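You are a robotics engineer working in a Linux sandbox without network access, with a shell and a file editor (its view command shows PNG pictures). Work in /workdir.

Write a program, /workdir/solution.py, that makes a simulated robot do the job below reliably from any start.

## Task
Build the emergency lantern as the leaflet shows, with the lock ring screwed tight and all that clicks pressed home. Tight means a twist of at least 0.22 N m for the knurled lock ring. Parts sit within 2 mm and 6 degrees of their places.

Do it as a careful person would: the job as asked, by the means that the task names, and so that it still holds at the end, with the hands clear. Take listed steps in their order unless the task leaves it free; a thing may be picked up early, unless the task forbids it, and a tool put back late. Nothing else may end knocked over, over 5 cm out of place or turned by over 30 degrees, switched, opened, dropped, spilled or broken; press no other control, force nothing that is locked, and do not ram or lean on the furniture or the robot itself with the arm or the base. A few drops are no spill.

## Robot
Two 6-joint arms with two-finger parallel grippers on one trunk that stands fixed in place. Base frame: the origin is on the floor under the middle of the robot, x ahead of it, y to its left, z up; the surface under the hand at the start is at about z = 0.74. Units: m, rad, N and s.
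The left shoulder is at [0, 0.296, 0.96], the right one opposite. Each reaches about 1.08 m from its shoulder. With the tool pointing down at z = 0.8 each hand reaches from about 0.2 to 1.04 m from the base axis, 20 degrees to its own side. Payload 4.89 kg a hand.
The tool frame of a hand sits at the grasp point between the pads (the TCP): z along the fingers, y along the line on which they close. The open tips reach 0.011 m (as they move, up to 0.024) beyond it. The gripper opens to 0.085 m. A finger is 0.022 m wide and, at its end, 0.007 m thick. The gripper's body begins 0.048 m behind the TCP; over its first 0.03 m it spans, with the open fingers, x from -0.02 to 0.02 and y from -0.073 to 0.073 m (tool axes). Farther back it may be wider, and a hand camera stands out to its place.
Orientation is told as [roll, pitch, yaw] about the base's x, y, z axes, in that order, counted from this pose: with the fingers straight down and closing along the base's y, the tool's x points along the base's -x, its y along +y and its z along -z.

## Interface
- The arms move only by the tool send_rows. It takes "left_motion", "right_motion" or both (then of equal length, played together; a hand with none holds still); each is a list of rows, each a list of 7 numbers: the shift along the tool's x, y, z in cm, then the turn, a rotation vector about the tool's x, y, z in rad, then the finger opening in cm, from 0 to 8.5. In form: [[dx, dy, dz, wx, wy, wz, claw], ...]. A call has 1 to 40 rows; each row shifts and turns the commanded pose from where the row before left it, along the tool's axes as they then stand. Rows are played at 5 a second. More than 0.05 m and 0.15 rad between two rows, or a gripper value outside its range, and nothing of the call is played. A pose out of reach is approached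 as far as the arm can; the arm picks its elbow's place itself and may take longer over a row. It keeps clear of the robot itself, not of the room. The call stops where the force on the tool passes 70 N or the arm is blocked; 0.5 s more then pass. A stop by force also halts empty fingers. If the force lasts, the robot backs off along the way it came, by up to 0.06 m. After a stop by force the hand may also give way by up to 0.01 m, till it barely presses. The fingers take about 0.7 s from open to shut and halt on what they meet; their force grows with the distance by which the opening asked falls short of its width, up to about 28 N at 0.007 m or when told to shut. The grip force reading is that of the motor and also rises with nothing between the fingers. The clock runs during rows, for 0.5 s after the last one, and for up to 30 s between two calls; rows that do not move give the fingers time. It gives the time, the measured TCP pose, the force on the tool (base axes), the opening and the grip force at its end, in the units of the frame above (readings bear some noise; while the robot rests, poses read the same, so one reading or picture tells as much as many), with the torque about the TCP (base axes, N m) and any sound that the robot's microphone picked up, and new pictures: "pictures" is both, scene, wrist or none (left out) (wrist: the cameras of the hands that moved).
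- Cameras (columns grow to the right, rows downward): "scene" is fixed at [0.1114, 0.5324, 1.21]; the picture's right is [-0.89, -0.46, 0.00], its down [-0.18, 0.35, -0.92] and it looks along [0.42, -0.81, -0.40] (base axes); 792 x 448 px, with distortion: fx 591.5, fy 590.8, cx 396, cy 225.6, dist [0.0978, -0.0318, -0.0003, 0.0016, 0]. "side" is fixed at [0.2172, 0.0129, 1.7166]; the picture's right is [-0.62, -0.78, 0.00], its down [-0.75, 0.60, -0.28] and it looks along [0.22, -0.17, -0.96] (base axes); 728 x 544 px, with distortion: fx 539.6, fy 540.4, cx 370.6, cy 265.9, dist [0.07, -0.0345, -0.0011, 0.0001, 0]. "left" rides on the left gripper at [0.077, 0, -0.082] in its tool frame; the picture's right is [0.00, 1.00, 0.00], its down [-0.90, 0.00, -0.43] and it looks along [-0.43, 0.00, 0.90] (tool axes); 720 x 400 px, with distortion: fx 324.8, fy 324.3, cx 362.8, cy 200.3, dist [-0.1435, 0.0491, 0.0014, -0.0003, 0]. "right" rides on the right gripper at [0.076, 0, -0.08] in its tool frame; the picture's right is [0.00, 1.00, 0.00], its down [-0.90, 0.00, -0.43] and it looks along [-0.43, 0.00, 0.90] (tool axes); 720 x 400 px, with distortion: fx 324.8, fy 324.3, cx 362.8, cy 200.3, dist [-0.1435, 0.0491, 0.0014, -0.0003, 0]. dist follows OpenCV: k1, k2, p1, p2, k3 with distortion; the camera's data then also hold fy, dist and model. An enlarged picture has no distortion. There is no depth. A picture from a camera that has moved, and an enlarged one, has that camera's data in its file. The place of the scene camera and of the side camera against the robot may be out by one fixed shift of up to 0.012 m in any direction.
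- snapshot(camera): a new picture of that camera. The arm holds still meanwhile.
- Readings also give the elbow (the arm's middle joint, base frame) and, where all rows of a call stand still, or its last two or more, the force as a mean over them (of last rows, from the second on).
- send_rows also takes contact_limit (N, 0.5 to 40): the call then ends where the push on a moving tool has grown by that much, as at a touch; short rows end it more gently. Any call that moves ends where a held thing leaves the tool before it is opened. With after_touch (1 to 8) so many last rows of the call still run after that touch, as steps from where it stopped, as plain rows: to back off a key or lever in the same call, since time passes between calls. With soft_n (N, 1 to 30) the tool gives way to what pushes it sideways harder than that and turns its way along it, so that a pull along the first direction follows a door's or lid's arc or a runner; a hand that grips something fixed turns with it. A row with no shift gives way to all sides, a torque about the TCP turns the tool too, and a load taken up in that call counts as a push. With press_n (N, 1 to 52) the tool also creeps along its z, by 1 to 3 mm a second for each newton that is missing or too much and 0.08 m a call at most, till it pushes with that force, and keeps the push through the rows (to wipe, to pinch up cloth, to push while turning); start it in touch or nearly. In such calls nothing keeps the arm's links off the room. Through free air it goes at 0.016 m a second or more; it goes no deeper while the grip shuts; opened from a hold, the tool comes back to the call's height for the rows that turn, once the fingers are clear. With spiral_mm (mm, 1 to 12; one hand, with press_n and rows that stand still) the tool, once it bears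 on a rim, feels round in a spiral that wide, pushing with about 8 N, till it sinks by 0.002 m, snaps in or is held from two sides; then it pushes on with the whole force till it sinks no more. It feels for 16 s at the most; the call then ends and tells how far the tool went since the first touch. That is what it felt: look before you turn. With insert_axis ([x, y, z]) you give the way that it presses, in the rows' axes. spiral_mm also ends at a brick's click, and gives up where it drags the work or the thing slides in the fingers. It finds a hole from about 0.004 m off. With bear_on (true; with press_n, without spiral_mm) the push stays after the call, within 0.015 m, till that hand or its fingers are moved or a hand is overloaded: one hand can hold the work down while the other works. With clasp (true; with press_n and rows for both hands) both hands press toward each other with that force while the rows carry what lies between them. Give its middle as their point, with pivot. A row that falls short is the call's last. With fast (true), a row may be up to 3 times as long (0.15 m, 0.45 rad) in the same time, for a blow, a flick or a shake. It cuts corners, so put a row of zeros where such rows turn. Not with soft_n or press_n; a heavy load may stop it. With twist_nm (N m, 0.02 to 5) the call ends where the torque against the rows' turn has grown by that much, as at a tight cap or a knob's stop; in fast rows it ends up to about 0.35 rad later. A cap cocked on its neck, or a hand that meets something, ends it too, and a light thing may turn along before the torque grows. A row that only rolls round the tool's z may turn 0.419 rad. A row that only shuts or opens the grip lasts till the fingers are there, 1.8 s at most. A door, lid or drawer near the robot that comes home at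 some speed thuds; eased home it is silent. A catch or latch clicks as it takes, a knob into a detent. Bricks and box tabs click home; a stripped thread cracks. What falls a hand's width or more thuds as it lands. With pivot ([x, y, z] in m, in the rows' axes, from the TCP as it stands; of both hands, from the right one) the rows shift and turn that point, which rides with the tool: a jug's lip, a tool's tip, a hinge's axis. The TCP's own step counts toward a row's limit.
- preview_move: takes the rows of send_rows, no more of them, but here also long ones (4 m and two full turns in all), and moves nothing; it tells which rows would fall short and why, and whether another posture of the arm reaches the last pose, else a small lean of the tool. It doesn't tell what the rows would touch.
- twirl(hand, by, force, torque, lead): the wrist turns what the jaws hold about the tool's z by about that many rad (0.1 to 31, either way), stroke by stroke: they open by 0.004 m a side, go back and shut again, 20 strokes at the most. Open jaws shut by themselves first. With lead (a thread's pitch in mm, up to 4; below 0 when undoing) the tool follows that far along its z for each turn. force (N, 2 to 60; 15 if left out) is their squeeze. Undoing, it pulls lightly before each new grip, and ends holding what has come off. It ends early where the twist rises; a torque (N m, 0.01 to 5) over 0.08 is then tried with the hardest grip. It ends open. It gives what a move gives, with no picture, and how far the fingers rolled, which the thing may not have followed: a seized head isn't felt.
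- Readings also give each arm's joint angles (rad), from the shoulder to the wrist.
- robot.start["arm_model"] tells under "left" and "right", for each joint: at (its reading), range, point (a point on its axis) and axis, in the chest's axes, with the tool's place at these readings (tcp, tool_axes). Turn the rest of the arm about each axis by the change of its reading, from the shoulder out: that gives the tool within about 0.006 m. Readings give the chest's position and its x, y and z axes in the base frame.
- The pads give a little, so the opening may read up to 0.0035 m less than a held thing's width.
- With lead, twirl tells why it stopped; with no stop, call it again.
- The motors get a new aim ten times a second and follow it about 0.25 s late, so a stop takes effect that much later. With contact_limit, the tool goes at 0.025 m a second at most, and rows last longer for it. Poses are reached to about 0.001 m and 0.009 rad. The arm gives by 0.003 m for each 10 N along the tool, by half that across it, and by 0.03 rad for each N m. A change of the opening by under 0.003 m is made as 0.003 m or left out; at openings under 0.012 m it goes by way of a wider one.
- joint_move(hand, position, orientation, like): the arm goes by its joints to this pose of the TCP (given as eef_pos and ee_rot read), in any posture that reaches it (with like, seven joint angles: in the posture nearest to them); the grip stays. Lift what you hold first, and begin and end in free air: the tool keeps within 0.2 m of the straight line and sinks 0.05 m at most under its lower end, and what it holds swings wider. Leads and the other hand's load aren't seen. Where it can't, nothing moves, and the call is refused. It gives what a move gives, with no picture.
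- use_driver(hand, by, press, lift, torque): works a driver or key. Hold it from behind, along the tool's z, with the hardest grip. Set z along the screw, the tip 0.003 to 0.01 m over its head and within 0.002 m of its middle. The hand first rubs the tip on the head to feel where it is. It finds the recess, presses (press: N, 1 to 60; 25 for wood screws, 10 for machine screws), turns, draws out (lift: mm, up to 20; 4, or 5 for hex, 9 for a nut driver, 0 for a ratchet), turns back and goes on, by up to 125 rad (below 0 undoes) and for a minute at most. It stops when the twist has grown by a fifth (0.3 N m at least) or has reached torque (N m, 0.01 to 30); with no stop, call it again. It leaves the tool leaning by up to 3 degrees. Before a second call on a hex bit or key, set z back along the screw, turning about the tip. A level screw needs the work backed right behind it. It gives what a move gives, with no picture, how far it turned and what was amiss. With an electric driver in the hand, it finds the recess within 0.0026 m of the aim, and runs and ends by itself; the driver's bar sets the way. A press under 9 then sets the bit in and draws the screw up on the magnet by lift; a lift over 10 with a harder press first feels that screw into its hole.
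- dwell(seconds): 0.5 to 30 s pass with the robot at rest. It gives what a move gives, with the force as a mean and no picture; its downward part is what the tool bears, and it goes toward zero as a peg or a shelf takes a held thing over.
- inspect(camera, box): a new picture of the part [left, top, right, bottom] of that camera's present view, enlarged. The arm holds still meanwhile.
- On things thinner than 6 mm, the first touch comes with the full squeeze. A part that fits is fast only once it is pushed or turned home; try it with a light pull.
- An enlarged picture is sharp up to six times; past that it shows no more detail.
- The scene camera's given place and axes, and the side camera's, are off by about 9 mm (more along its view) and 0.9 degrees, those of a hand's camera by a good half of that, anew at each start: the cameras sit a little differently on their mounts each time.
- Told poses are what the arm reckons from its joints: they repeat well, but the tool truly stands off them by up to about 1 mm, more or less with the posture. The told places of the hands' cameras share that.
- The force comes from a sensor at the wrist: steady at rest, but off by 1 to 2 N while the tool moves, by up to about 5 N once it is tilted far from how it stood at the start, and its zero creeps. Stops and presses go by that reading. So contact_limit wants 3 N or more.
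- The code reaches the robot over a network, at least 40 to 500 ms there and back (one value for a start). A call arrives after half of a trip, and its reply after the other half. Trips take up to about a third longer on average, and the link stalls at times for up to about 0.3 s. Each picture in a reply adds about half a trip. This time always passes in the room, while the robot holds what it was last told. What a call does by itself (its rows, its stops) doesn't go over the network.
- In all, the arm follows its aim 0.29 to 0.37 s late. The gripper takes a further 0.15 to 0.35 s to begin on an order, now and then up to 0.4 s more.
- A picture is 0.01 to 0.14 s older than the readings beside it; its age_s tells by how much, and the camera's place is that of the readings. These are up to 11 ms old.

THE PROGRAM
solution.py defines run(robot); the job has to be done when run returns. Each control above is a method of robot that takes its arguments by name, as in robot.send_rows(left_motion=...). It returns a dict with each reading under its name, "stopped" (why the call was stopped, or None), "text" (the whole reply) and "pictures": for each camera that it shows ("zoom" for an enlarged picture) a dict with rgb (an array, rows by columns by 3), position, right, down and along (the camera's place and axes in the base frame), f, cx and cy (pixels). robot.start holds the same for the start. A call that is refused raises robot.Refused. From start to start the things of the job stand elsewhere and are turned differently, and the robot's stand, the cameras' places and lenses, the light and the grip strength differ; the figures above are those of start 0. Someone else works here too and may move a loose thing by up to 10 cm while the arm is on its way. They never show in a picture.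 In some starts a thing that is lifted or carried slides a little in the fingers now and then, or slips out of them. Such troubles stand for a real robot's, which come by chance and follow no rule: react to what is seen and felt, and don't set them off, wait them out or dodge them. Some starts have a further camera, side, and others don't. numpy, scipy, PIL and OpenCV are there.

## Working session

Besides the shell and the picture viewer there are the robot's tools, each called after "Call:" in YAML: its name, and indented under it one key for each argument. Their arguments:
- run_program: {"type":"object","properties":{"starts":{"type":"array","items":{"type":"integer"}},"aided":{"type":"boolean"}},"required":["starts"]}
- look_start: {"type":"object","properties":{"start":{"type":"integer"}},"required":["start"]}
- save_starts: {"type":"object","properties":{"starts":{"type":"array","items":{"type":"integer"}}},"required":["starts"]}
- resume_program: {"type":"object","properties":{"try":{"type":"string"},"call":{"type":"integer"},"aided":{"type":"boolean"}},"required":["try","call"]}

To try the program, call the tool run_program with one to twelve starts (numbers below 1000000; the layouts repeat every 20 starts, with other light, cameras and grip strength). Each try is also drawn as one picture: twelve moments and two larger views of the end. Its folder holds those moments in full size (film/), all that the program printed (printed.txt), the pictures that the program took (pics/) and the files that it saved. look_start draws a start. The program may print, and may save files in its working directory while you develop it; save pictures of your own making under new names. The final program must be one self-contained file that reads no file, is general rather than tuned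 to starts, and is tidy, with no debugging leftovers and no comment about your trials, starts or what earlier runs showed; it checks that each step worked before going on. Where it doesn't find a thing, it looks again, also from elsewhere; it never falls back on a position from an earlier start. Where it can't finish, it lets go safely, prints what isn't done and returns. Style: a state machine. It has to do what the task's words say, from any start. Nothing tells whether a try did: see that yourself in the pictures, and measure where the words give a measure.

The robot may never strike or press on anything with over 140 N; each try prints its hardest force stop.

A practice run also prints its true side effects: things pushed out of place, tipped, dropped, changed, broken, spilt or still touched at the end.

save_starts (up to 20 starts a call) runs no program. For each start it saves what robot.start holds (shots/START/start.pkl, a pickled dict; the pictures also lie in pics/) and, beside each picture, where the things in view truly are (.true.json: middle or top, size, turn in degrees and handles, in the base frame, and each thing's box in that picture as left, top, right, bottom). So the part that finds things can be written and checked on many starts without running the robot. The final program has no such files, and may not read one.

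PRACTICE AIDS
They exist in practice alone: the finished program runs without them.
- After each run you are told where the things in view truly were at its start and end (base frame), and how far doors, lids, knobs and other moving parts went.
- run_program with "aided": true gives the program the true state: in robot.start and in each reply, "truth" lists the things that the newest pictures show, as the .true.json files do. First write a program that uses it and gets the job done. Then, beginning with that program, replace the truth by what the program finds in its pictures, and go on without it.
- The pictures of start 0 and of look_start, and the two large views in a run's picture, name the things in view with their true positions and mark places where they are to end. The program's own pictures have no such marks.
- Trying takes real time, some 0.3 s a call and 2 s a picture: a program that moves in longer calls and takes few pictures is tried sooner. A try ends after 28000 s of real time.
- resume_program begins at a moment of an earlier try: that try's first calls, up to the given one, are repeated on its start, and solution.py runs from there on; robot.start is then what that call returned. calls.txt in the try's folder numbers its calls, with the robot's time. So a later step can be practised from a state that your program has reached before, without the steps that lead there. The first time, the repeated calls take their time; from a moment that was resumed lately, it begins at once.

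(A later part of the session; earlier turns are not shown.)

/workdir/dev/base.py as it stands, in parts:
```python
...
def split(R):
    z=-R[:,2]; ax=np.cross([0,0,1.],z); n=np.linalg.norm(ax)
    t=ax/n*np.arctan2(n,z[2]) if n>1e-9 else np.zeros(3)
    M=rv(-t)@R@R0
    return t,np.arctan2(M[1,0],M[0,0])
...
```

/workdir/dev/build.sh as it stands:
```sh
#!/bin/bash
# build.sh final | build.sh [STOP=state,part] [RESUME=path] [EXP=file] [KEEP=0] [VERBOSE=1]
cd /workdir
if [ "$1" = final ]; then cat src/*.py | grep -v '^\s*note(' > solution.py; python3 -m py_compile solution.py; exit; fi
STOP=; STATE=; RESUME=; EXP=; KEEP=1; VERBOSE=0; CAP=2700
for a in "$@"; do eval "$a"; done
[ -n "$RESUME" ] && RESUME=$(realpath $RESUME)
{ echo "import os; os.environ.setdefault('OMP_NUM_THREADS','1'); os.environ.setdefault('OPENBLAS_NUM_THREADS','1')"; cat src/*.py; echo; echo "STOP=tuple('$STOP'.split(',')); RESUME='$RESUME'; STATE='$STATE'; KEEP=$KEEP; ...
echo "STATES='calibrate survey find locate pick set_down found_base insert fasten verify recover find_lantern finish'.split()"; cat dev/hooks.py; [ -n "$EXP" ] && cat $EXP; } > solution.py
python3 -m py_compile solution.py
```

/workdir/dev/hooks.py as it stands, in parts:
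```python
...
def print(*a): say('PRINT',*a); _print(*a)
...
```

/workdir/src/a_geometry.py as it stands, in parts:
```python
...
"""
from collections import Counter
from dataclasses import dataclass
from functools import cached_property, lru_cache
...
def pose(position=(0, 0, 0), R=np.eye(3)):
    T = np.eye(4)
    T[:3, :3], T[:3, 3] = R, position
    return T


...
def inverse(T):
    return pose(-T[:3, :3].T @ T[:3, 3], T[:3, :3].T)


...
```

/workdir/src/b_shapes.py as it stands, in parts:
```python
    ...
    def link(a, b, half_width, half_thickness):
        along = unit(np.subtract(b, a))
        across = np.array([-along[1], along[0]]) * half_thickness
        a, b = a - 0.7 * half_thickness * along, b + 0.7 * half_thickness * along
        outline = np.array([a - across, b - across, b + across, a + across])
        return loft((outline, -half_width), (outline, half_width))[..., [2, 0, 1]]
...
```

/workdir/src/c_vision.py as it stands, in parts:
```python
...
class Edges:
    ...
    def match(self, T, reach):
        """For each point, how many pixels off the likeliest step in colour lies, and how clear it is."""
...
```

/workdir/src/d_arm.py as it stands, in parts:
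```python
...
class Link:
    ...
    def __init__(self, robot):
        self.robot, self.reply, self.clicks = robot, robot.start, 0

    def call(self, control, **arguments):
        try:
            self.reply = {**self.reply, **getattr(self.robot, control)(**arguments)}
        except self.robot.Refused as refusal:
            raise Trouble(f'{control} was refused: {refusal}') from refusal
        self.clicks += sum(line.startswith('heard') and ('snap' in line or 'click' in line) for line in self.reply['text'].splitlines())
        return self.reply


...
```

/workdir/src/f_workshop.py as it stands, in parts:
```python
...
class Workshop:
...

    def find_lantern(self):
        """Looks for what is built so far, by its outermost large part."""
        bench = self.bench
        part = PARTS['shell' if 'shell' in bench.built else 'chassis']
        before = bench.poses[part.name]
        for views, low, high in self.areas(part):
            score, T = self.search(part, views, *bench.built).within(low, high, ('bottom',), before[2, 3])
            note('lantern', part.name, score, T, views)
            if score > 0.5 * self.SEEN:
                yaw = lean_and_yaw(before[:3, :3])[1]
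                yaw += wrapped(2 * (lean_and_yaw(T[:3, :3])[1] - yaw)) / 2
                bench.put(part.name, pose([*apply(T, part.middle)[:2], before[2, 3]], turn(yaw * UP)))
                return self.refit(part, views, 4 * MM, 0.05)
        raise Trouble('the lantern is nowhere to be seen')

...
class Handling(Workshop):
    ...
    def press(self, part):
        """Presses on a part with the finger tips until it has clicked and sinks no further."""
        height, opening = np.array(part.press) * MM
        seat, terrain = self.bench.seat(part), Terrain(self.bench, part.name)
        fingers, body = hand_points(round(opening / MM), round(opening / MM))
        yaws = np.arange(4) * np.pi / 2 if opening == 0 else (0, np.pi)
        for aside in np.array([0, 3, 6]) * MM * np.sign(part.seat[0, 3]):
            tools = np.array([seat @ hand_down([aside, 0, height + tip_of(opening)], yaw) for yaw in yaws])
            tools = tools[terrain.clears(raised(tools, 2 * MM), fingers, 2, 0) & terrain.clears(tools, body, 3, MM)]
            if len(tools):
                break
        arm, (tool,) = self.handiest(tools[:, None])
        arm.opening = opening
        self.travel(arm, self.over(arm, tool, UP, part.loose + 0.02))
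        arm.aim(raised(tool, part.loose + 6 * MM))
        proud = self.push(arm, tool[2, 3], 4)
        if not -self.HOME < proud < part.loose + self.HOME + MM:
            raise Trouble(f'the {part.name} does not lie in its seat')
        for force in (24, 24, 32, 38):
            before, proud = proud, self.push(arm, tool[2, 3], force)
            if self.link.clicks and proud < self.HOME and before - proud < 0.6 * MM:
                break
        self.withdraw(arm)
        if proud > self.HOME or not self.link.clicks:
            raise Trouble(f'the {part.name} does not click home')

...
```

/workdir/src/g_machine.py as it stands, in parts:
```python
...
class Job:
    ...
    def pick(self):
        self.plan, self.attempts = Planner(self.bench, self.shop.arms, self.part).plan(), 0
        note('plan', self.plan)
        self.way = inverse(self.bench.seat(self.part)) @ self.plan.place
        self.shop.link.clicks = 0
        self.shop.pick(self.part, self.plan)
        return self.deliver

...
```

```bash
cd /workdir; cat src/c_vision.py
```

```text
# ---------------------------------------------------------------- pictures

JOLTS = np.random.default_rng(0).normal(size=(12, 6))


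def lookup(image, uv):
    """The image's values at pixel positions (..., 2)."""
    flat = np.asarray(uv, np.float32).reshape(-1, 2)
    padded = np.vstack([flat, np.zeros((256 - len(flat) % 256, 2), np.float32)]).reshape(-1, 256, 2)
    values = cv2.remap(image, padded, None, cv2.INTER_LINEAR, borderMode=cv2.BORDER_REPLICATE)
    return values.reshape(-1, *image.shape[2:])[:len(flat)].reshape(uv.shape[:-1] + image.shape[2:])


def ramp(x, start, end):
    return np.clip((x - start) / (end - start), 0, 1)


def tone_share(tone, colours):
    """How well colours (logarithmic, with the table's grey as zero) agree with a tone."""
    red, green, blue = np.moveaxis(colours, -1, 0)
    light, warm, yellowish = colours.max(-1), red - green, green - blue
    plain = ramp(abs(warm), 0.3, 0.18) * ramp(abs(yellowish), 0.5, 0.3)
    return {
        'green': lambda: ramp(warm, -0.08, -0.25) * ramp(yellowish, 0.05, 0.2),
        'blue': lambda: ramp(yellowish, -0.1, -0.22),
        'red': lambda: ramp(warm, 0.16, 0.28) * ramp(warm - yellowish, -0.12, 0.02),
        'orange': lambda: ramp(warm, 0.2, 0.33) * ramp(yellowish - warm, -0.15, 0.02),
        'yellow': lambda: ramp(yellowish, 0.5, 0.8) * ramp(warm, 0.4, 0.28) * ramp(warm, -0.2, -0.08),
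        'wood': lambda: ramp(yellowish, 0.08, 0.16) * ramp(warm, 0.03, 0.07) * ramp(warm, 0.3, 0.22) * ramp(light, -0.9, -0.6),
        'dark': lambda: ramp(light, -0.3, -0.65) * np.maximum(plain, ramp(light, -1.1, -1.4)),
        'metal': lambda: ramp(light, -0.85, -0.5) * ramp(warm, 0.3, 0.2),
        'label': lambda: ramp(light, -0.9, -0.6) * ramp(yellowish, -0.2, -0.08),
        'grey': lambda: ramp(light, -1.1, -0.7) * ramp(abs(yellowish), 0.3, 0.15) * plain,
        'white': lambda: ramp(light, -0.6, -0.3) * ramp(abs(yellowish), 0.26, 0.14) * plain,
        None: lambda: ramp(light, -1.1, -0.7) * ramp(abs(warm), 0.35, 0.25),
    }[tone]()


class View:
    """A picture of a hand camera, with the hand's pose at the time and what it held."""

    def __init__(self, rgb, f, centre, tool, width, camera, held=()):
        self.rgb, self.f, self.centre, self.tool, self.camera = rgb, f, np.array(centre), tool, camera
        self.pose = tool @ camera.mount
        self.from_room = inverse(self.pose)
        self.hand = [(gripper_mesh(round(width / MM)), tool), *held]
        self.size = np.array(rgb.shape[1::-1])
        self.maps = {}

    @property
    def range(self):
        """How far off the table is in the middle of the picture."""
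        ray = self.pose[:3, :3] @ np.r_[(self.size / 2 - self.centre) / self.f, 1]
        return (self.pose[2, 3] - TABLE) / max(-ray[2], 0.3)

    def pixels(self, points):
        return points[..., :2] / np.maximum(points[..., 2:], 1e-3) * self.f + self.centre

    def project(self, points):
        return self.pixels(apply(self.from_room, points))

    def scale(self, point):
        """Pixels a metre at that point."""
        return self.f / max(self.from_room[2, :3] @ point + self.from_room[2, 3], 0.02)

    def inside(self, uv, margin=0):
        return ((uv > margin) & (uv < self.size - 1 - margin)).all(-1)

    def shows(self, point, radius):
        return self.inside(self.project(point), -radius * self.scale(point))

    def colours(self, blur):
        if blur not in self.maps:
            smooth = cv2.GaussianBlur(self.rgb.astype(np.float32), (0, 0), blur)
            self.maps[blur] = np.log((smooth + 12) / np.float32(self.camera.grey + 12))
        return self.maps[blur]

    def clear_of(self, things):
        """A map that is 1 where none of the things shows."""
        mask = np.ones(self.rgb.shape[:2], np.uint8)
        for corners in np.clip(self.pixels(self.faces(things)), -1e4, 1e4).round().astype(np.int32):
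            cv2.fillConvexPoly(mask, corners, 0)
        mask[[0, -1]] = mask[:, [0, -1]] = 0
        return cv2.erode(mask, np.ones((7, 7), np.uint8)).astype(np.float32)

    def faces(self, things):
        """The triangles of the things that face the camera, in its frame."""
        found = [np.zeros((0, 3, 3))]
        for mesh, T in things:
            relative = self.from_room @ T
            corners = apply(relative, mesh.points)[mesh.triangles[mesh.fronts(inverse(relative)[:3, 3])[mesh.triangle_face]]]
            found.append(corners[corners[..., 2].min(1) > 0.01])
        return np.concatenate(found)

    def hidden(self, points, faces, margin=0.4 * MM):
        """Which of the points, in the camera's frame, lie behind one of the faces."""
        result = np.zeros(len(points), bool)
        if not len(points):
            return result
        uv, corners = self.pixels(points).astype(np.float32), self.pixels(faces).astype(np.float32)
        low, high = corners.min(1), corners.max(1)
        near = np.flatnonzero(((high > uv.min(0)) & (low < uv.max(0))).all(1))
        (u, v), (left, top), (right, bottom) = uv.T[..., None], low[near].T.copy(), high[near].T.copy()
        i, j = np.nonzero((u > left) & (u < right) & (v > top) & (v < bottom))
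        spokes = corners[near[j]] - uv[i, None]
        a, b = spokes[:, [1, 2, 0]], spokes[:, [2, 0, 1]]
        shares = a[..., 0] * b[..., 1] - a[..., 1] * b[..., 0]
        area = shares.sum(1)
        within = (shares * area[:, None] >= 0).all(1) & (abs(area) > 1e-3)
        i, depth = i[within], area[within] / (shares[within] / faces[near[j[within]], :, 2]).sum(1)
        result[i[depth < points[i, 2] - margin]] = True
        return result


class Edges:
    """Points along those edges of a shape that a view shows."""

    def __init__(self, view, mesh, T, blockers=(), most=400):
        self.view = view
        relative = view.from_room @ T
        corners = apply(relative, mesh.points)
        fronts = mesh.fronts(inverse(relative)[:3, 3])[mesh.sides]
        drawn = (fronts[:, 0] != fronts[:, 1]) | (mesh.sharp & fronts[:, 0])
        ends = corners[mesh.edges[drawn]]
        spans = view.pixels(ends[:, 1]) - view.pixels(ends[:, 0])
        total = np.cumsum(norm(spans))
        self.spacing = max(4, total[-1] / most)
        at = np.arange(min(self.spacing, total[-1]) / 2, total[-1], self.spacing)
        k = np.searchsorted(total, at)
        points = ends[k, 1] + (ends[k, 0] - ends[k, 1]) * ((total[k] - at) / norm(spans[k]))[:, None]
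        normals = unit(spans[k]) @ [[0, -1], [1, 0]]
        aside = np.column_stack([normals, 0 * at]) * points[:, 2:] / view.f
        own, others = view.faces([(mesh, T)]), view.faces(blockers)
        seen = view.inside(view.pixels(points), 4)
        for offset, faces in ((4, others), (-4, others), (0, own)):
            seen[seen] = ~view.hidden((points + offset * aside)[seen], faces)
        ahead, behind = (view.hidden(9 * (points + offset * aside)[seen], own) for offset in (1.5, -1.5))
        self.points = apply(inverse(relative), points[seen])
        self.normals = np.where((ahead & ~behind)[:, None], -normals[seen], normals[seen])
        self.outline = ahead != behind
        self.tone = mesh.tones[0]
        self.toned = self.outline & np.array([tone == self.tone for tone in mesh.tones])[mesh.owner[mesh.sides[drawn, 0][k][seen]]]

    def spill(self, T, pixels):
        """For each point of the outline, how much the shape's tone still shows just outside it."""
        outside = self.view.project(apply(T, self.points)) + pixels * self.normals
        return self.outline * tone_share(self.tone, lookup(self.view.colours(0.7), outside))

    def match(self, T, reach):
        """For each point, how many pixels off the likeliest step in colour lies, and how clear it is."""
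        step = max(1., reach / 10)
        image = self.view.colours(round(max(0.7, 0.6 * step) * 2 + 0.6) / 2 - 0.3)
        offsets = np.arange(-np.ceil(reach / step) - 2, np.ceil(reach / step) + 2.5) * step
        lines = self.view.project(apply(T, self.points))[:, None] + self.normals[:, None] * offsets[:, None]
        along = 1.5 * step * self.normals[:, None, ::-1] * [-1, 1]
        colours = lookup(image, np.stack([lines - along, lines, lines + along])).mean(0)
        change = norm(colours[:, 2:] - colours[:, :-2])
        before, here, after = change[:, :-2], change[:, 1:-1], change[:, 2:]
        peak = (here >= before) & (here > after)
        offsets = offsets[2:-2] + step / 2 * (before - after) / np.where(peak, before - 2 * here + after - 1e-9, -np.inf)
        clarity = peak * here ** 2 / (here ** 2 + 0.12 ** 2)
        tones = tone_share(self.tone, colours)
        tones = np.where(self.toned[:, None], 0.5 + 0.5 * tones[:, :-4] - 0.3 * tones[:, 4:], 1)
        best = np.argmax(tones * clarity * np.sqrt(np.minimum(here, 1)) * np.exp(-0.5 * (offsets / (0.6 * reach)) ** 2), 1)
        return offsets[np.arange(len(best)), best], clarity[np.arange(len(best)), best]


def fit(mesh, T, views, frame, slack, reaches, blockers=lambda view: (), expected=None):
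    """Moves a shape until its edges lie on those in the pictures.

    slack says how far it may be off the expected pose, along and about the axes of frame;
    reaches say how far off an edge is looked for, round by round.
    """
    expected = T if expected is None else expected
    change, stiffness = twist(inverse(frame) @ T @ inverse(expected) @ frame), 1 / np.square(slack)
    for reach in reaches:
        sets = [edges for edges in (Edges(view, mesh, T, blockers(view)) for view in views) if len(edges.points) > 8]
        for _ in range(3):
            matrix, pull = np.diag(stiffness), -stiffness * change
            for edges in sets:
                view, points = edges.view, apply(T, edges.points)
                scale, seen = view.scale(points.mean(0)), apply(view.from_room, points)
                pixels = max(reach * scale, 2.)
                offsets, clarity = edges.match(T, pixels)
                weights = clarity * np.maximum(0, 1 - (offsets / pixels) ** 2) ** 2 * np.where(edges.outline, 1, 0.6)
                weights *= min(1, 150 / len(points)) / (0.5 * pixels) ** 2
                slope = np.column_stack([edges.normals, -(edges.normals * seen[:, :2]).sum(1) / seen[:, 2]])
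                slope = (slope * view.f / seen[:, 2:]) @ view.pose[:3, :3].T @ frame[:3, :3]
                rows = np.column_stack([slope, np.cross(apply(inverse(frame), points) - change[:3], slope)])
                # Blur makes an outline look wider or narrower; that swell is left free.
                swell = (weights * edges.outline) @ np.column_stack([rows, offsets, edges.outline])
                share = swell[:6] / (swell[7] + 1 / (0.5 + 0.05 * MM * scale) ** 2)
                matrix += rows.T @ (rows * weights[:, None]) - np.outer(share, swell[:6])
                pull += rows.T @ (weights * offsets) - share * swell[6]
            change = change + np.linalg.solve(matrix, pull)
            T = frame @ pose(change[:3], turn(change[3:])) @ inverse(frame) @ expected
    return T


def edge_support(mesh, T, views, blockers=lambda view: (), tolerance=0.6 * MM, telling=0):
    """The share of a shape's outline, and of its inner edges, that the pictures bear out, and the outline's length."""
    sums = np.zeros((2, 2))
    for view in views:
        edges = Edges(view, mesh, T, blockers(view))
        if len(edges.points):
            scale = view.scale(apply(T, mesh.middle))
            pixels = max(tolerance * scale, 1.3)
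            offsets, clarity = edges.match(T, 1.5 * pixels)
            found = clarity * np.exp(-0.5 * (offsets / pixels) ** 2) - telling * edges.spill(T, 3 * pixels)
            sums += np.array([[found[chosen].sum(), chosen.sum()] for chosen in (edges.outline, ~edges.outline)]) * edges.spacing / scale
    return *(sums[:, 0] / np.maximum(sums[:, 1], 1e-6)), sums[0, 1]


def tone_support(mesh, T, views, blockers):
    """How well the pictures show the tones that the shape should show; each tone counts."""
    points, faces = mesh.spots
    sums = {}
    for view in views:
        relative = view.from_room @ T
        seen = apply(relative, points)
        slant = (unit(inverse(relative)[:3, 3] - points) * mesh.normals[faces]).sum(1)
        shown = (slant > 0.15) & view.inside(view.pixels(seen), 2)
        shown[shown] = ~view.hidden(seen[shown], view.faces([(mesh, T), *blockers(view)]), 0.03 * MM)
        for tone in set(mesh.tones) - {None}:
            chosen = shown & np.array([tone == other for other in mesh.tones])[mesh.owner[faces]]
            shares = tone_share(tone, lookup(view.colours(0.7), view.pixels(seen[chosen])))
            sums[tone] = sums.get(tone, 0) + np.array([shares @ slant[chosen], slant[chosen].sum()])
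    if not sums:
        return 0.9
    good, total = np.array(list(sums.values())).T
    return np.sqrt(total) @ (good / (total + 1e-9)) / (np.sqrt(total).sum() + 1e-9)


class Camera:
    """Where a hand camera truly sits, and what the table's grey looks like to it."""

    def __init__(self):
        self.mount = pose([0.0768, 0, -0.081], turn([0, -0.4467, 0]) @ turn([0, 0, np.pi / 2]))
        self.grey = np.full(3, 160.)

    def balance(self, rgb):
        """Takes the grey from the bright, least warm part of a picture of the table."""
        colours = np.log(cv2.resize(rgb, None, fx=0.2, fy=0.2, interpolation=cv2.INTER_AREA).reshape(-1, 3) + 12.)
        colours = colours[colours.min(1) > np.percentile(colours.min(1), 45)]
        cool = colours[:, 2] - colours[:, 0]
        low, high = np.percentile(cool, [60, 95])
        self.grey = 0.9 * np.exp(np.median(colours[(cool >= low) & (cool <= high)], 0)) - 12

    def calibrate(self, views):
        """Corrects the mount with pictures of the wide open finger pads; returns how well they fit."""
        pads, tool, frame = Mesh(pads_shape()), views[0].tool, views[0].pose
        shifts = np.mgrid[-16:17, -16:17, -26:27:2].reshape(3, -1).T * MM
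        scores = np.zeros((len(shifts), 4))
        for view in views:
            edges = Edges(view, pads, tool, most=300)
            tip = edges.points[:, 2] > tip_of(WIDE_OPEN) - 3 * MM
            free = edges.outline & (tip | (abs(edges.points[:, 1]) < 44 * MM) & (edges.points[:, 2] > -20 * MM))
            points, groups = edges.points[free], np.eye(4)[(2 * tip + (edges.points[:, 1] > 0))[free]]
            uv, out = view.pixels(apply(inverse(frame) @ tool, points) + shifts[:, None]), 7 * edges.normals[free]
            light = view.colours(4).max(2)
            scores += np.clip(lookup(light, uv + out) - lookup(light, uv - out), -0.5, 0.7) @ (groups / (groups.sum(0) + 1))
        scores = scores.min(1) + scores.mean(1)
        support, found = 0, tool
        slack, reaches = np.repeat([0.01, 0.012], 3), np.array([1.6, 0.9, 0.5, 0.3]) * MM
        for depth in np.arange(-24, 25, 4) * MM:
            shift = shifts[np.argmax(np.where(abs(shifts[:, 2] - depth) < 2.1 * MM, scores, -np.inf))]
            trial = fit(pads, pose(frame[:3, :3] @ shift) @ tool, views, frame, slack, reaches, expected=tool)
            support, found = max((support, found), (edge_support(pads, trial, views, tolerance=0.25 * MM)[0], trial), key=first)
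        for jolt in JOLTS:
            trial = fit(pads, found @ pose(0.5 * MM * jolt[:3], turn(0.012 * jolt[3:])), views, frame, slack, reaches[1:], expected=tool)
            support, found = max((support, found), (edge_support(pads, trial, views, tolerance=0.25 * MM)[0], trial), key=first)
        self.mount = inverse(found) @ frame
        return support


# ---------------------------------------------------------------- finding parts

class Search:
    """Looks for one part in a set of views, among things whose places are known."""

    def __init__(self, part, views, others):
        self.part, self.views, self.others = part, views, others
        self.grid = np.clip(0.06 * part.mesh.radius, 2.4 * MM, 8 * MM)

    def blockers(self, view):
        return [thing for thing in view.hand + self.others if thing[0] is not self.part.mesh]

    @cached_property
    def layers(self):
        """For each view: its colours with the part's tone as a fourth channel, and where nothing known is in the way."""
        found = []
        for view in self.views:
            blur = float(np.clip(round(view.f / view.range * self.grid * 0.7) / 2, 1, 5))
            colours = view.colours(blur)
            found.append((view, np.dstack([colours, tone_share(self.part.tone, colours)]), view.clear_of(self.blockers(view))))
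        return found

    def outline_scores(self, R, centres, layers):
        """How well the part's outline shows with its middle at each of the centres, which lie close together."""
        good, total = np.zeros(len(centres)), np.full(len(centres), 12.)
        middle = centres.mean(0)
        for view, layer, clear in layers:
            hull = cv2.convexHull(view.project(self.part.hull @ R.T + middle).astype(np.float32))[:, 0]
            spans = np.vstack([hull[1:], hull[:1]]) - hull
            ends = np.cumsum(norm(spans))
            at = np.arange(0.5, 30, dtype=np.float32) / 30 * ends[-1]
            k = np.searchsorted(ends, at)
            along = unit(spans[k])
            shifts = np.float32(view.project(centres) - view.project(middle))
            points = (hull[k] + spans[k] - along * (ends[k] - at)[:, None]).ravel() + np.tile(shifts, 30)
            out = np.float32(along[:, ::-1] * [1, -1] * 0.7 * self.grid * view.scale(middle)).ravel()
            inner, outer, seen = (cv2.remap(image, uv.reshape(-1, 30, 2), None, cv2.INTER_NEAREST)
                                  for image, uv in ((layer, points - out), (layer, points + out), (clear, points)))
            change = cv2.transform(np.square(inner - outer), np.array([[1., 1, 1, 0]]))
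            good += (seen * change / (change + 0.04) * (0.15 + 0.85 * inner[..., 3]) * (1 - self.part.telling * outer[..., 3])).sum(1)
            total += seen.sum(1)
        return good / total

    def layers_at(self, point):
        return [entry for entry in self.layers if entry[0].shows(point, 0.5 * self.part.mesh.radius)]

    def likely_cells(self, cells):
        """Those of a grid of places where the part's tone shows in most views."""
        present = np.zeros(cells.shape[:2], np.float32)
        for height in self.part.size[2] * np.array([0.15, 0.5, 0.95]):
            sums = np.zeros((2, *present.shape))
            for view, layer, clear in self.layers:
                uv = view.project(cells + height * UP)
                sums += lookup(clear, uv) * np.array([lookup(layer, uv)[..., 3], np.ones(present.shape)])
            present = np.maximum(present, sums[0] / (sums[1] + 0.3))
        gap = int(norm(self.part.mesh.cloud()[:, :2]).min() / self.grid) + 2
        return cv2.dilate(np.uint8(present > 0.55), np.ones((2 * gap + 1, 2 * gap + 1), np.uint8)) > 0

    def guesses(self, low, high, ground, rests, count):
        """The best (score, rotation, middle) of the part lying level anywhere in an area."""
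        x, y = np.meshgrid(np.arange(low[0], high[0], self.grid), np.arange(low[1], high[1], self.grid))
        cells = np.dstack([x, y, np.full(x.shape, ground)])
        cells = cells[self.likely_cells(cells)]
        tiles = (cells[:, :2] - low[:2]) // (25 * self.grid) @ [1, 100]
        found = []
        for tile in np.unique(tiles):
            layers = self.layers_at(cells[tiles == tile].mean(0) + self.part.middle)
            for R in self.part.level_turns(rests):
                centres = cells[tiles == tile] + self.part.height_lying(R) * UP
                scores = self.outline_scores(R, centres, layers)
                found.append((scores.max(), R, centres[np.argmax(scores)]))
        kept = []
        for guess in sorted(found, key=first, reverse=True):
            near = [other for other in kept if norm(other[2] - guess[2]) < 0.6 * self.part.mesh.radius]
            if len(kept) < count and len(near) < 3 and all(np.trace(other[1].T @ guess[1]) < 2.8 for other in near):
                kept.append(guess)
        return kept

    def nudged(self, guess):
        """Improves a guess by leaning, turning and shifting it in small steps."""
        shifts = np.mgrid[-2:3, -2:3, -1:2].reshape(3, -1).T * 1.5 * MM
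        step = min(0.12, 4 * MM / self.part.mesh.radius)
        layers = self.layers_at(guess[2])
        for _ in range(4):
            _, R, middle = before = guess
            for change in np.vstack([np.zeros(3), np.eye(3), -np.eye(3)]) * step:
                scores = self.outline_scores(turn(change) @ R, middle + shifts, layers)
                guess = max(guess, (scores.max() - 0.002, turn(change) @ R, middle + shifts[np.argmax(scores)]), key=first)
            if guess is before:
                break
        return guess

    def judged(self, T):
        """(score, T): how well the pictures bear out the part at T."""
        mesh, views = self.part.mesh, self.showing(T)
        outline, inner, length = edge_support(mesh, T, views, self.blockers, telling=self.part.telling)
        lowest = apply(T, mesh.points)[:, 2].min()
        likely = ramp(length, 0, 5 * mesh.radius) * ramp(lowest, TABLE - 15 * MM, TABLE - 3 * MM)
        likely *= 1 if self.part.rest_of(T) in self.part.rests else 0.92
        return likely * (0.6 * outline + 0.4 * inner) * (0.1 + 0.9 * tone_support(mesh, T, views, self.blockers)), T

    def showing(self, T):
        return [view for view in self.views if view.shows(apply(T, self.part.middle), 0.6 * self.part.mesh.radius)]

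    def fitted(self, T, reaches=(2.5, 1.3, 0.7), slack=np.repeat([4 * MM, 0.1], 3)):
        frame = pose(apply(T, self.part.middle))
        return self.judged(fit(self.part.mesh, T, self.showing(T), frame, slack, np.array(reaches) * MM, self.blockers))

    def turned_right(self, T, rests):
        """Tries the ways round that look alike from afar; the best comes first."""
        trials = [T @ alike for alike in self.part.lookalikes]
        return sorted((self.fitted(T) for T in trials if self.part.rest_of(T) in rests), key=first, reverse=True)

    def levelled(self, T):
        """The part lying level on the table or on a board, about where T has it."""
        middle = apply(T, self.part.middle)
        return [self.part.placed(np.r_[middle[:2], height], self.part.level(T)) for height in (TABLE, BOARD_TOP)]

    def polished(self, best, rests):
        """Fits again from poses close by, as a fit can catch on the wrong one of two parallel edges."""
        part, angle = self.part, min(0.12, 2.5 * MM / self.part.mesh.radius)
        for jolt in JOLTS[:8]:
            T = best[1] @ pose(part.middle + MM * jolt[:3], turn(angle * jolt[3:])) @ pose(-part.middle)
            best = max(best, self.fitted(T, (1.8, 1, 0.6)), key=first)
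        level = [self.fitted(T, (2, 1, 0.6), [4 * MM, 4 * MM, 2 * MM, 0.003, 0.003, 0.08]) for T in self.levelled(best[1])]
        best = max([best] + [(score + 0.025, T) for score, T in level], key=first)
        return max([best] + self.turned_right(best[1], rests), key=first)

    def within(self, low, high, rests, ground=TABLE + 4 * MM):
        """The best (score, T) in an area."""
        part = self.part
        guesses = sorted(((*self.nudged(guess), guess) for guess in self.guesses(low, high, ground, rests, 10)), key=first, reverse=True)
        best, tried = (0, None), []
        for score, R, middle, (_, level, lying) in guesses:
            leaning, flat = (pose(at, turned) @ pose(-part.middle) for at, turned in ((middle, R), (lying, level)))
            if len(tried) > 4 or score < 0.7 * best[0] or part.overlaps(flat, self.others) or any(part.alike(leaning, T) for T in tried):
                continue
            tried.append(leaning)
            score, T = max((self.fitted(T, (3, 1.5)) for T in (leaning, flat)), key=first)
            if score > 0.45 * best[0] and not part.overlaps(T, self.others):
                best = max([best] + self.turned_right(T, rests), key=first)
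        return best


def boards_in(views):
    """The poses of the two wooden parts boards, the right one first, or None."""
    step = 5 * MM
    x, y = np.mgrid[0.2:1.2:step, -0.8:0.6:step]
    cells = np.dstack([x, y, np.full(x.shape, BOARD_TOP)])
    wood = np.max([lookup(tone_share('wood', view.colours(1.5)), view.project(cells)) * view.inside(view.project(cells))
                   for view in views], 0).astype(np.float32)
    yaws, scores = np.arange(-0.5, 0.51, 0.025), []
    for yaw in yaws:
        beyond = (abs(np.moveaxis(np.mgrid[-42:43, -42:43], 0, -1) * step @ turn(yaw * UP)[:2, :2]) - BOARD.size[:2] / 2).max(-1)
        kernel = np.select([beyond < 0, beyond < 0.025], [1, -1]) / (beyond < 0).sum()
        scores.append(cv2.filter2D(wood, -1, kernel, borderType=cv2.BORDER_CONSTANT))
    scores, boards = np.array(scores), []
    while len(boards) < 2 and scores.max() > 0.4:
        k, i, j = np.unravel_index(np.argmax(scores), scores.shape)
        boards.append(pose([x[i, j], y[i, j], TABLE], turn(yaws[k] * UP)))
        scores[:, norm(cells - cells[i, j]) < 0.25] = 0
    return sorted(boards, key=lambda T: T[1, 3]) if len(boards) == 2 else None
```

```bash
cd /workdir; for f in runs/*/log.txt; do grep -H -m 12 "heard" $f | cut -c1-120; done | head -60; grep -rh -i "pop" runs/*/printed.txt runs/*/replies.txt 2>/dev/null | sort | uniq -c | head; ls runs/022_start1 | head -40; sed -n 28,36p runs/022_start1/calls.txt | cut -c1-250
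```

```text
runs/014_start1/log.txt:[226]    >> heard: snap
runs/015_start1/log.txt:[198]    >> heard: snap
runs/016_start1/log.txt:[239]    >> heard: snap
runs/016_start1/log.txt:[347]    >> heard: snap
runs/020_start1/log.txt:[608]    >> heard: snap
runs/022_start1/log.txt:[647]    >> heard: snap, pop
runs/022_start1/log.txt:[648]    >> heard: snap
runs/022_start1/log.txt:[687]    >> heard: snap
calls.txt
film
film.png
log.txt
pics
printed.txt
s0616_locate.pkl
s0623_pick.pkl
s0631_insert.pkl
s0643_fasten.pkl
s0649_verify.pkl
s0655_locate.pkl
s0662_pick.pkl
s0670_insert.pkl
s0681_fasten.pkl
s0689_verify.pkl
s0695_finish.pkl
solution.py
v0623_locate_knob.pkl
v0625_refit_knob.pkl
v0631_grip_knob.pkl
v0633_refit_deck.pkl
v0634_grip_knob.pkl
v0639_grip_knob.pkl
v0655_refit_deck.pkl
v0655_seated_knob.pkl
v0662_locate_handle.pkl
v0664_refit_handle.pkl
v0670_grip_handle.pkl
v0672_refit_deck.pkl
v0673_grip_handle.pkl
v0677_grip_handle.pkl
v0695_refit_deck.pkl
v0695_seated_handle.pkl
28 32.5 s inspect
29 32.7 s inspect
30 36.6 s send_rows
31 36.7 s inspect
32 36.9 s inspect
33 58.9 s send_rows
34 59.0 s inspect
35 63.5 s send_rows
36 63.6 s inspect
```

```bash
cd /workdir; python3 - <<'E'
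import re
def sub(f,a,b):
    s=open(f).read(); assert s.count(a)==1,(f,a,s.count(a)); open(f,'w').write(s.replace(a,b))
sub('src/a_geometry.py',"    return pose(-T[:3, :3].T @ T[:3, 3], T[:3, :3].T)\n","    return np.linalg.inv(T)\n")
sub('src/a_geometry.py',"from collections import Counter\n","import re\nfrom collections import Counter\n")
sub('src/d_arm.py',"self.robot, self.reply, self.clicks = robot, robot.start, 0","self.robot, self.reply = robot, robot.start\n        self.latched = False  # whether a catch has been heard to take, and none to let go since")
sub('src/d_arm.py',"        self.clicks += sum(line.startswith('heard') and ('snap' in line or 'click' in line) for line in self.reply['text'].splitlines())\n",
"        for sound in re.findall('snap|click|pop', ' '.join(re.findall('^heard.*', self.reply['text'], re.M))):\n            self.latched = sound != 'pop'\n")
s=open('src/f_workshop.py').read().replace('self.link.clicks','self.link.latched').replace("for force in (24, 24, 32, 38):","for force in (24, 24, 24, 30, 38):"); open('src/f_workshop.py','w').write(s)
sub('src/g_machine.py',"self.shop.link.clicks = 0","self.shop.link.latched = False")
E
cat > dev/summ.py <<'E'
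#!/usr/bin/env python3
"""summ.py runs/NNN_start* : one line per part plus anomalies"""
import sys,re
brief='-b' in sys.argv
for d in [a for a in sys.argv[1:] if a[0]!='-']:
    try: L=open(d+'/log.txt').read().split('\n')
    except FileNotFoundError: print('#####',d,'no log'); continue
    st=[l for l in L if ' == ' in l]
    print('#####',d,st[-1] if st else '')
    cur=None; line=''; n=0
    def out():
        global line,n
        if line and not brief and n<40: print(line[:260]); n+=1
        line=''
    for l in L:
        m=re.match(r'\[(\d+)\] +(\S+) ?(.*)',l)
        if not m: continue
        c,k,r=m.groups(); w=r.split()
        vec=lambda key,i=0:[float(x) for x in re.findall(r'\[([^\]]*)\]',r[r.index(key):])[i].split()] if key in r else None
        if k=='==':
            if len(w)>1 and w[1]!='clock' and w[1]!=cur: out(); cur=w[1]; line=f'{c} {cur}:'
            if w[0] in('find','find_lantern'): line+=' '+w[0].upper()
        elif k=='PRINT' or k=='>>':
            if r=='heard: snap': line+=' SNAP'; continue
            out(); n+=1
            if n<60: print('    !',c,r[:200])
            line=f'  {cur}+'
        elif k=='locate':
            t=vec('terr'); line+=f' L{w[1]}'+(f' ERR{t}' if t and max(map(abs,t))>3 else '')
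        elif k=='plan': line+=f' {w[0][0].upper()}:{w[1]}'+(f'(t{w[9]})' if max(map(int,w[9].split("/")))>10 else '')
        elif k=='grip': g=float(w[1])
        elif k=='slid':
            if float(w[1])>g+.1: line+=f' SLID{g}>{w[1]}{vec("moved")}'
        elif k=='push':
            v=vec('off'); line+=f' {w[-1]}N:{v[2]}'
        elif k=='spiral': line+=' SPIRAL'
        elif k=='stroke': last=w[-1]; line=re.sub(r' M\S+$','',line)+f' M{float(last):.2f}'
        elif k=='refit':
            v=vec('moved')
            if v and (max(map(abs,v[:2]))>1.2 or abs(v[5])>1.5): line+=f' refit-{w[0]}{[v[0],v[1],v[5]]}'
        elif k=='outline':
            if float(w[0])<.55: line+=f' o{w[0]}'
        elif k=='seated': line+=f' S{w[1]}'
        elif k=='free':
            v=vec('moved')
            if max(map(abs,v[:3]))>1 or max(map(abs,v[3:5]))>3: line+=f' free{w[1]}{v}'
    out()
E
chmod +x dev/summ.py; dev/summ.py runs/022_start1; dev/build.sh CAP=3000
```

```text
##### runs/022_start1 [695] == finish  clock 1478 real 190 cpu 14
616 knob: L0.86 R:fit 5N:1.3 10N:1.3 4N:0.8
    ! 647 heard: snap, pop
  knob+ 24N:-0.2 SNAP 24N:-0.2 S0.75
655 handle: L0.63 R:fit 5N:0.5 10N:0.5 4N:1.7 SNAP 24N:0.4 24N:0.4 S0.64
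    ! 696 The lantern is built.
  handle+
```

Call:
run_program:
  starts: [0,2,4,5,7,9]
  aided: true

```text
start 0: the program ran to its end; ended at 1661 s after 690 calls; force stops 0; side effects: none; picture: runs/023_start0/film.png
truly, at the start (base frame, m): lantern chassis middle [0.57, -0.201, 0.755], turned -88.0 degrees; blue battery block middle [0.595, 0.147, 0.763], turned -125.0 degrees; red driver card middle [0.513, -0.017, 0.767], turned -93.0 degrees; rocker switch panel middle [0.421, 0.076, 0.762], turned 109.0 degrees; charging jack panel middle [0.552, -0.002, 0.762], turned 76.0 degrees; finned diode block middle [0.387, -0.311, 0.759], turned 83.0 degrees; lamp reflector middle [0.459, -0.339, 0.755], turned 170.0 degrees; white diffuser dome middle [0.416, -0.402, 0.773], turned 16.0 degrees; lantern relay middle [0.42, -0.076, 0.758], turned 83.0 degrees; slotted lantern shell middle [0.628, 0.07, 0.775], turned 178.0 degrees; lantern deck middle [0.56, -0.407, 0.762], turned -90.0 degrees; knurled lock ring middle [0.505, -0.533, 0.751], turned 135.0 degrees; orange dimmer knob middle [0.398, -0.54, 0.747], turned 25.0 degrees; yellow lantern fuse middle [0.584, -0.515, 0.75], turned -76.0 degrees; lantern handle middle [0.625, -0.407, 0.794], turned -90.0 degrees; lantern lamp parts board middle [0.505, -0.407, 0.75], turned -90.0 degrees
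truly, at the end (base frame, m): lantern chassis middle [0.446, -0.179, 0.755], turned -1.0 degrees; blue battery block middle [0.419, -0.168, 0.771], turned -1.0 degrees; red driver card middle [0.42, -0.19, 0.774], turned -1.0 degrees; rocker switch panel middle [0.415, -0.205, 0.79], turned -1.0 degrees; charging jack panel middle [0.475, -0.205, 0.79], turned -1.0 degrees; finned diode block middle [0.446, -0.179, 0.827], turned 94.0 degrees; lamp reflector middle [0.446, -0.178, 0.841], turned -176.0 degrees; white diffuser dome middle [0.445, -0.179, 0.848], turned 59.0 degrees; lantern relay middle [0.482, -0.173, 0.773], turned -1.0 degrees; slotted lantern shell middle [0.446, -0.179, 0.777], turned -1.0 degrees; lantern deck middle [0.446, -0.179, 0.817], turned -1.0 degrees; knurled lock ring middle [0.446, -0.179, 0.821], turned -146.0 degrees; orange dimmer knob middle [0.488, -0.18, 0.824], turned 125.0 degrees; yellow lantern fuse middle [0.403, -0.178, 0.832], turned 179.0 degrees; lantern handle middle [0.446, -0.179, 0.863], turned -1.0 degrees; lantern lamp parts board middle [0.505, -0.407, 0.75], turned -90.0 degrees
fasten: the relay does not click home
fasten: stopped in row 4 (left hand): the held thing left the tool; the commanded pose is now the measured one
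locate: the dome is not where it was
The lantern is built.

start 2: the program ran to its end; ended at 1456 s after 663 calls; force stops 0; side effects: none; picture: runs/023_start2/film.png
truly, at the start (base frame, m): lantern chassis middle [0.719, -0.234, 0.755], turned -35.0 degrees; blue battery block middle [0.628, 0.044, 0.764], turned 162.0 degrees; red driver card middle [0.649, -0.061, 0.767], turned -90.0 degrees; rocker switch panel middle [0.568, 0.049, 0.762], turned -90.0 degrees; charging jack panel middle [0.609, -0.01, 0.762], turned 65.0 degrees; finned diode block middle [0.529, -0.353, 0.759], turned -147.0 degrees; lamp reflector middle [0.784, -0.34, 0.754], turned 122.0 degrees; white diffuser dome middle [0.739, -0.571, 0.773], turned -12.0 degrees; lantern relay middle [0.528, -0.014, 0.758], turned 109.0 degrees; slotted lantern shell middle [0.742, -0.048, 0.775], turned -13.0 degrees; lantern deck middle [0.71, -0.457, 0.762], turned -90.0 degrees; knurled lock ring middle [0.638, -0.408, 0.752], turned 0.0 degrees; orange dimmer knob middle [0.647, -0.497, 0.753], turned -58.0 degrees; yellow lantern fuse middle [0.563, -0.581, 0.749], turned -90.0 degrees; lantern handle middle [0.775, -0.457, 0.794], turned -90.0 degrees; lantern lamp parts board middle [0.655, -0.457, 0.75], turned -90.0 degrees
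truly, at the end (base frame, m): lantern chassis middle [0.588, -0.226, 0.755], turned 0.0 degrees; blue battery block middle [0.562, -0.215, 0.771], turned 0.0 degrees; red driver card middle [0.562, -0.237, 0.774], turned 0.0 degrees; rocker switch panel middle [0.558, -0.254, 0.79], turned 0.0 degrees; charging jack panel middle [0.619, -0.252, 0.79], turned 0.0 degrees; finned diode block middle [0.588, -0.227, 0.827], turned -137.0 degrees; lamp reflector middle [0.589, -0.227, 0.841], turned 60.0 degrees; white diffuser dome middle [0.588, -0.227, 0.848], turned -63.0 degrees; lantern relay middle [0.624, -0.219, 0.773], turned 180.0 degrees; slotted lantern shell middle [0.588, -0.226, 0.777], turned 0.0 degrees; lantern deck middle [0.588, -0.226, 0.817], turned 0.0 degrees; knurled lock ring middle [0.588, -0.226, 0.821], turned 0.0 degrees; orange dimmer knob middle [0.63, -0.226, 0.824], turned -38.0 degrees; yellow lantern fuse middle [0.545, -0.227, 0.832], turned -180.0 degrees; lantern handle middle [0.588, -0.226, 0.863], turned 0.0 degrees
locate: the knob is not where it was
The lantern is built.

start 4: the program ran to its end; ended at 1045 s after 456 calls; force stops 0; side effects: none; picture: runs/023_start4/film.png
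truly, at the start (base frame, m): lantern chassis middle [0.654, -0.235, 0.755], turned 13.0 degrees; blue battery block middle [0.698, 0.087, 0.764], turned 146.0 degrees; red driver card middle [0.59, -0.06, 0.767], turned -91.0 degrees; rocker switch panel middle [0.509, 0.05, 0.762], turned -91.0 degrees; charging jack panel middle [0.634, 0.09, 0.762], turned -113.0 degrees; finned diode block middle [0.46, -0.533, 0.756], turned 13.0 degrees; lamp reflector middle [0.57, -0.377, 0.755], turned -90.0 degrees; white diffuser dome middle [0.511, -0.454, 0.773], turned 15.0 degrees; lantern relay middle [0.478, -0.133, 0.758], turned -4.0 degrees; slotted lantern shell middle [0.696, -0.064, 0.775], turned 32.0 degrees; lantern deck middle [0.66, -0.457, 0.762], turned -90.0 degrees; knurled lock ring middle [0.584, -0.56, 0.752], turned -95.0 degrees; orange dimmer knob middle [0.723, -0.567, 0.753], turned 105.0 degrees; yellow lantern fuse middle [0.489, -0.581, 0.746], turned -74.0 degrees; lantern handle middle [0.725, -0.457, 0.794], turned -90.0 degrees; lantern lamp parts board middle [0.605, -0.457, 0.75], turned -90.0 degrees
truly, at the end (base frame, m): lantern chassis middle [0.64, -0.268, 0.764], turned -88.0 degrees; blue battery block middle [0.619, -0.243, 0.765], turned -88.0 degrees; red driver card middle [0.625, -0.243, 0.747], turned -87.0 degrees; rocker switch panel middle [0.509, 0.05, 0.762], turned -91.0 degrees; charging jack panel middle [0.634, 0.091, 0.762], turned -113.0 degrees; finned diode block middle [0.46, -0.533, 0.756], turned 13.0 degrees; lamp reflector middle [0.57, -0.377, 0.755], turned -90.0 degrees; white diffuser dome middle [0.511, -0.454, 0.773], turned 15.0 degrees; lantern relay middle [0.616, -0.305, 0.758],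 turned -90.0 degrees; slotted lantern shell middle [0.696, -0.064, 0.775], turned 32.0 degrees; lantern deck middle [0.66, -0.457, 0.762], turned -90.0 degrees; knurled lock ring middle [0.584, -0.56, 0.752], turned -95.0 degrees; orange dimmer knob middle [0.723, -0.567, 0.753], turned 105.0 degrees; yellow lantern fuse middle [0.489, -0.581, 0.746], turned -74.0 degrees; lantern handle middle [0.725, -0.457, 0.794], turned -90.0 degrees
insert: the relay does not go into its seat
insert: the relay does not go into its seat
insert: the relay does not go into its seat
find: the relay is nowhere to be seen
find: the relay is nowhere to be seen
find: the relay is nowhere to be seen
find: the relay is nowhere to be seen
find: the relay is nowhere to be seen
find: the relay is nowhere to be seen
find: the relay is nowhere to be seen
Not fitted: relay, shell, rocker, jack, deck, diode, reflector, dome, ring, fuse, knob, handle

start 5: the program ran to its end; ended at 1598 s after 649 calls; force stops 0; side effects: none; picture: runs/023_start5/film.png
truly, at the start (base frame, m): lantern chassis middle [0.498, -0.139, 0.755], turned -45.0 degrees; blue battery block middle [0.495, 0.132, 0.764], turned -90.0 degrees; red driver card middle [0.492, 0.032, 0.767], turned -90.0 degrees; rocker switch panel middle [0.411, 0.142, 0.762], turned -90.0 degrees; charging jack panel middle [0.422, 0.039, 0.762], turned 31.0 degrees; finned diode block middle [0.382, -0.237, 0.757], turned -5.0 degrees; lamp reflector middle [0.44, -0.275, 0.755], turned 101.0 degrees; white diffuser dome middle [0.597, -0.48, 0.772], turned -65.0 degrees; lantern relay middle [0.612, -0.046, 0.757], turned -25.0 degrees; slotted lantern shell middle [0.605, 0.078, 0.775], turned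 -7.0 degrees; lantern deck middle [0.56, -0.357, 0.762], turned -90.0 degrees; knurled lock ring middle [0.466, -0.384, 0.752], turned -69.0 degrees; orange dimmer knob middle [0.397, -0.357, 0.753], turned -90.0 degrees; yellow lantern fuse middle [0.527, -0.478, 0.746], turned -86.0 degrees; lantern handle middle [0.625, -0.357, 0.794], turned -90.0 degrees; lantern lamp parts board middle [0.505, -0.357, 0.75], turned -90.0 degrees
truly, at the end (base frame, m): lantern chassis middle [0.434, -0.13, 0.755], turned 1.0 degrees; blue battery block middle [0.408, -0.119, 0.771], turned 0.0 degrees; red driver card middle [0.408, -0.141, 0.774], turned 1.0 degrees; rocker switch panel middle [0.404, -0.157, 0.79], turned 1.0 degrees; charging jack panel middle [0.464, -0.155, 0.79], turned 1.0 degrees; finned diode block middle [0.434, -0.13, 0.827], turned -29.0 degrees; lamp reflector middle [0.435, -0.13, 0.841], turned 108.0 degrees; white diffuser dome middle [0.434, -0.13, 0.848], turned 35.0 degrees; lantern relay middle [0.47, -0.123, 0.773], turned 1.0 degrees; slotted lantern shell middle [0.434, -0.13, 0.777], turned 1.0 degrees; lantern deck middle [0.434, -0.13, 0.817], turned 1.0 degrees; knurled lock ring middle [0.434, -0.13, 0.821], turned -58.0 degrees; orange dimmer knob middle [0.476, -0.129, 0.824], turned -74.0 degrees; yellow lantern fuse middle [0.391, -0.13, 0.832], turned -179.0 degrees; lantern handle middle [0.434, -0.13, 0.863], turned 1.0 degrees; lantern lamp parts board middle [0.505, -0.357, 0.75], turned -90.0 degrees
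The lantern is built.

start 7: the program ran to its end; ended at 1656 s after 767 calls; force stops 0; side effects: none; picture: runs/023_start7/film.png
truly, at the start (base frame, m): lantern chassis middle [0.761, -0.149, 0.755], turned -160.0 degrees; blue battery block middle [0.632, 0.037, 0.764], turned -173.0 degrees; red driver card middle [0.69, 0.033, 0.767], turned -90.0 degrees; rocker switch panel middle [0.606, 0.186, 0.762], turned -28.0 degrees; charging jack panel middle [0.707, 0.188, 0.762], turned -171.0 degrees; finned diode block middle [0.557, -0.292, 0.756], turned -12.0 degrees; lamp reflector middle [0.65, -0.248, 0.755], turned -110.0 degrees; white diffuser dome middle [0.653, -0.332, 0.773], turned 146.0 degrees; lantern relay middle [0.591, -0.024, 0.758], turned 26.0 degrees; slotted lantern shell middle [0.851, 0.119, 0.773], turned -94.0 degrees; lantern deck middle [0.76, -0.357, 0.762], turned -90.0 degrees; knurled lock ring middle [0.608, -0.479, 0.751], turned 34.0 degrees; orange dimmer knob middle [0.597, -0.357, 0.753], turned -90.0 degrees; yellow lantern fuse middle [0.729, -0.451, 0.75], turned 52.0 degrees; lantern handle middle [0.825, -0.357, 0.794], turned -90.0 degrees; lantern lamp parts board middle [0.705, -0.357, 0.75], turned -90.0 degrees
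truly, at the end (base frame, m): lantern chassis middle [0.635, -0.129, 0.755], turned 0.0 degrees; blue battery block middle [0.61, -0.119, 0.771], turned 0.0 degrees; red driver card middle [0.609, -0.14, 0.774], turned 0.0 degrees; rocker switch panel middle [0.606, -0.156, 0.79], turned 0.0 degrees; charging jack panel middle [0.666, -0.155, 0.79], turned 0.0 degrees; finned diode block middle [0.636, -0.129, 0.827], turned -1.0 degrees; lamp reflector middle [0.636, -0.128, 0.841], turned -70.0 degrees; white diffuser dome middle [0.636, -0.129, 0.848], turned 161.0 degrees; lantern relay middle [0.671, -0.122, 0.773], turned 0.0 degrees; slotted lantern shell middle [0.635, -0.129, 0.777], turned 0.0 degrees; lantern deck middle [0.635, -0.129, 0.817], turned 0.0 degrees; knurled lock ring middle [0.635, -0.129, 0.821], turned 127.0 degrees; orange dimmer knob middle [0.677, -0.129, 0.824], turned -80.0 degrees; yellow lantern fuse middle [0.592, -0.129, 0.832], turned -180.0 degrees; lantern handle middle [0.635, -0.129, 0.863], turned 0.0 degrees
insert: the chassis is not where it was
insert: the chassis is not where it was
insert: the chassis is not where it was
insert: the chassis is not where it was
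insert: the chassis is not where it was
insert: the chassis is not where it was
The lantern is built.

start 9: the program ran to its end; ended at 1573 s after 734 calls; force stops 0; side effects: none; picture: runs/023_start9/film.png
truly, at the start (base frame, m): lantern chassis middle [0.66, -0.1, 0.755], turned -11.0 degrees; blue battery block middle [0.552, 0.197, 0.764], turned 164.0 degrees; red driver card middle [0.592, 0.055, 0.767], turned -84.0 degrees; rocker switch panel middle [0.547, 0.122, 0.762], turned -107.0 degrees; charging jack panel middle [0.508, 0.087, 0.762], turned -84.0 degrees; finned diode block middle [0.467, -0.246, 0.756], turned -99.0 degrees; lamp reflector middle [0.477, -0.463, 0.755], turned 90.0 degrees; white diffuser dome middle [0.571, -0.348, 0.773], turned -94.0 degrees; lantern relay middle [0.47, 0.026, 0.758], turned -24.0 degrees; slotted lantern shell middle [0.736, 0.032, 0.774], turned -82.0 degrees; lantern deck middle [0.66, -0.362, 0.762], turned -94.0 degrees; knurled lock ring middle [0.645, -0.474, 0.752], turned -9.0 degrees; orange dimmer knob middle [0.525, -0.301, 0.753], turned 50.0 degrees; yellow lantern fuse middle [0.593, -0.303, 0.75], turned -64.0 degrees; lantern handle middle [0.725, -0.367, 0.794], turned -94.0 degrees; lantern body parts board middle [0.6, 0.101, 0.75], turned -84.0 degrees
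truly, at the end (base frame, m): lantern chassis middle [0.53, -0.119, 0.755], turned -7.0 degrees; blue battery block middle [0.506, -0.105, 0.771], turned -8.0 degrees; red driver card middle [0.503, -0.126, 0.774], turned -7.0 degrees; rocker switch panel middle [0.497, -0.142, 0.79], turned -7.0 degrees; charging jack panel middle [0.557, -0.148, 0.79], turned -7.0 degrees; finned diode block middle [0.53, -0.119, 0.827], turned -71.0 degrees; lamp reflector middle [0.531, -0.118, 0.841], turned 175.0 degrees; white diffuser dome middle [0.531, -0.119, 0.848], turned -85.0 degrees; lantern relay middle [0.567, -0.117, 0.773], turned -7.0 degrees; slotted lantern shell middle [0.53, -0.119, 0.777], turned -7.0 degrees; lantern deck middle [0.53, -0.119, 0.817], turned -7.0 degrees; knurled lock ring middle [0.53, -0.119, 0.821], turned -76.0 degrees; orange dimmer knob middle [0.572, -0.124, 0.824], turned 38.0 degrees; yellow lantern fuse middle [0.488, -0.114, 0.832], turned 173.0 degrees; lantern handle middle [0.53, -0.119, 0.863], turned -7.0 degrees
insert: the diode does not go into its seat
insert: the diode does not go into its seat
insert: the diode does not go into its seat
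insert: the reflector does not go into its seat
The lantern is built.
```

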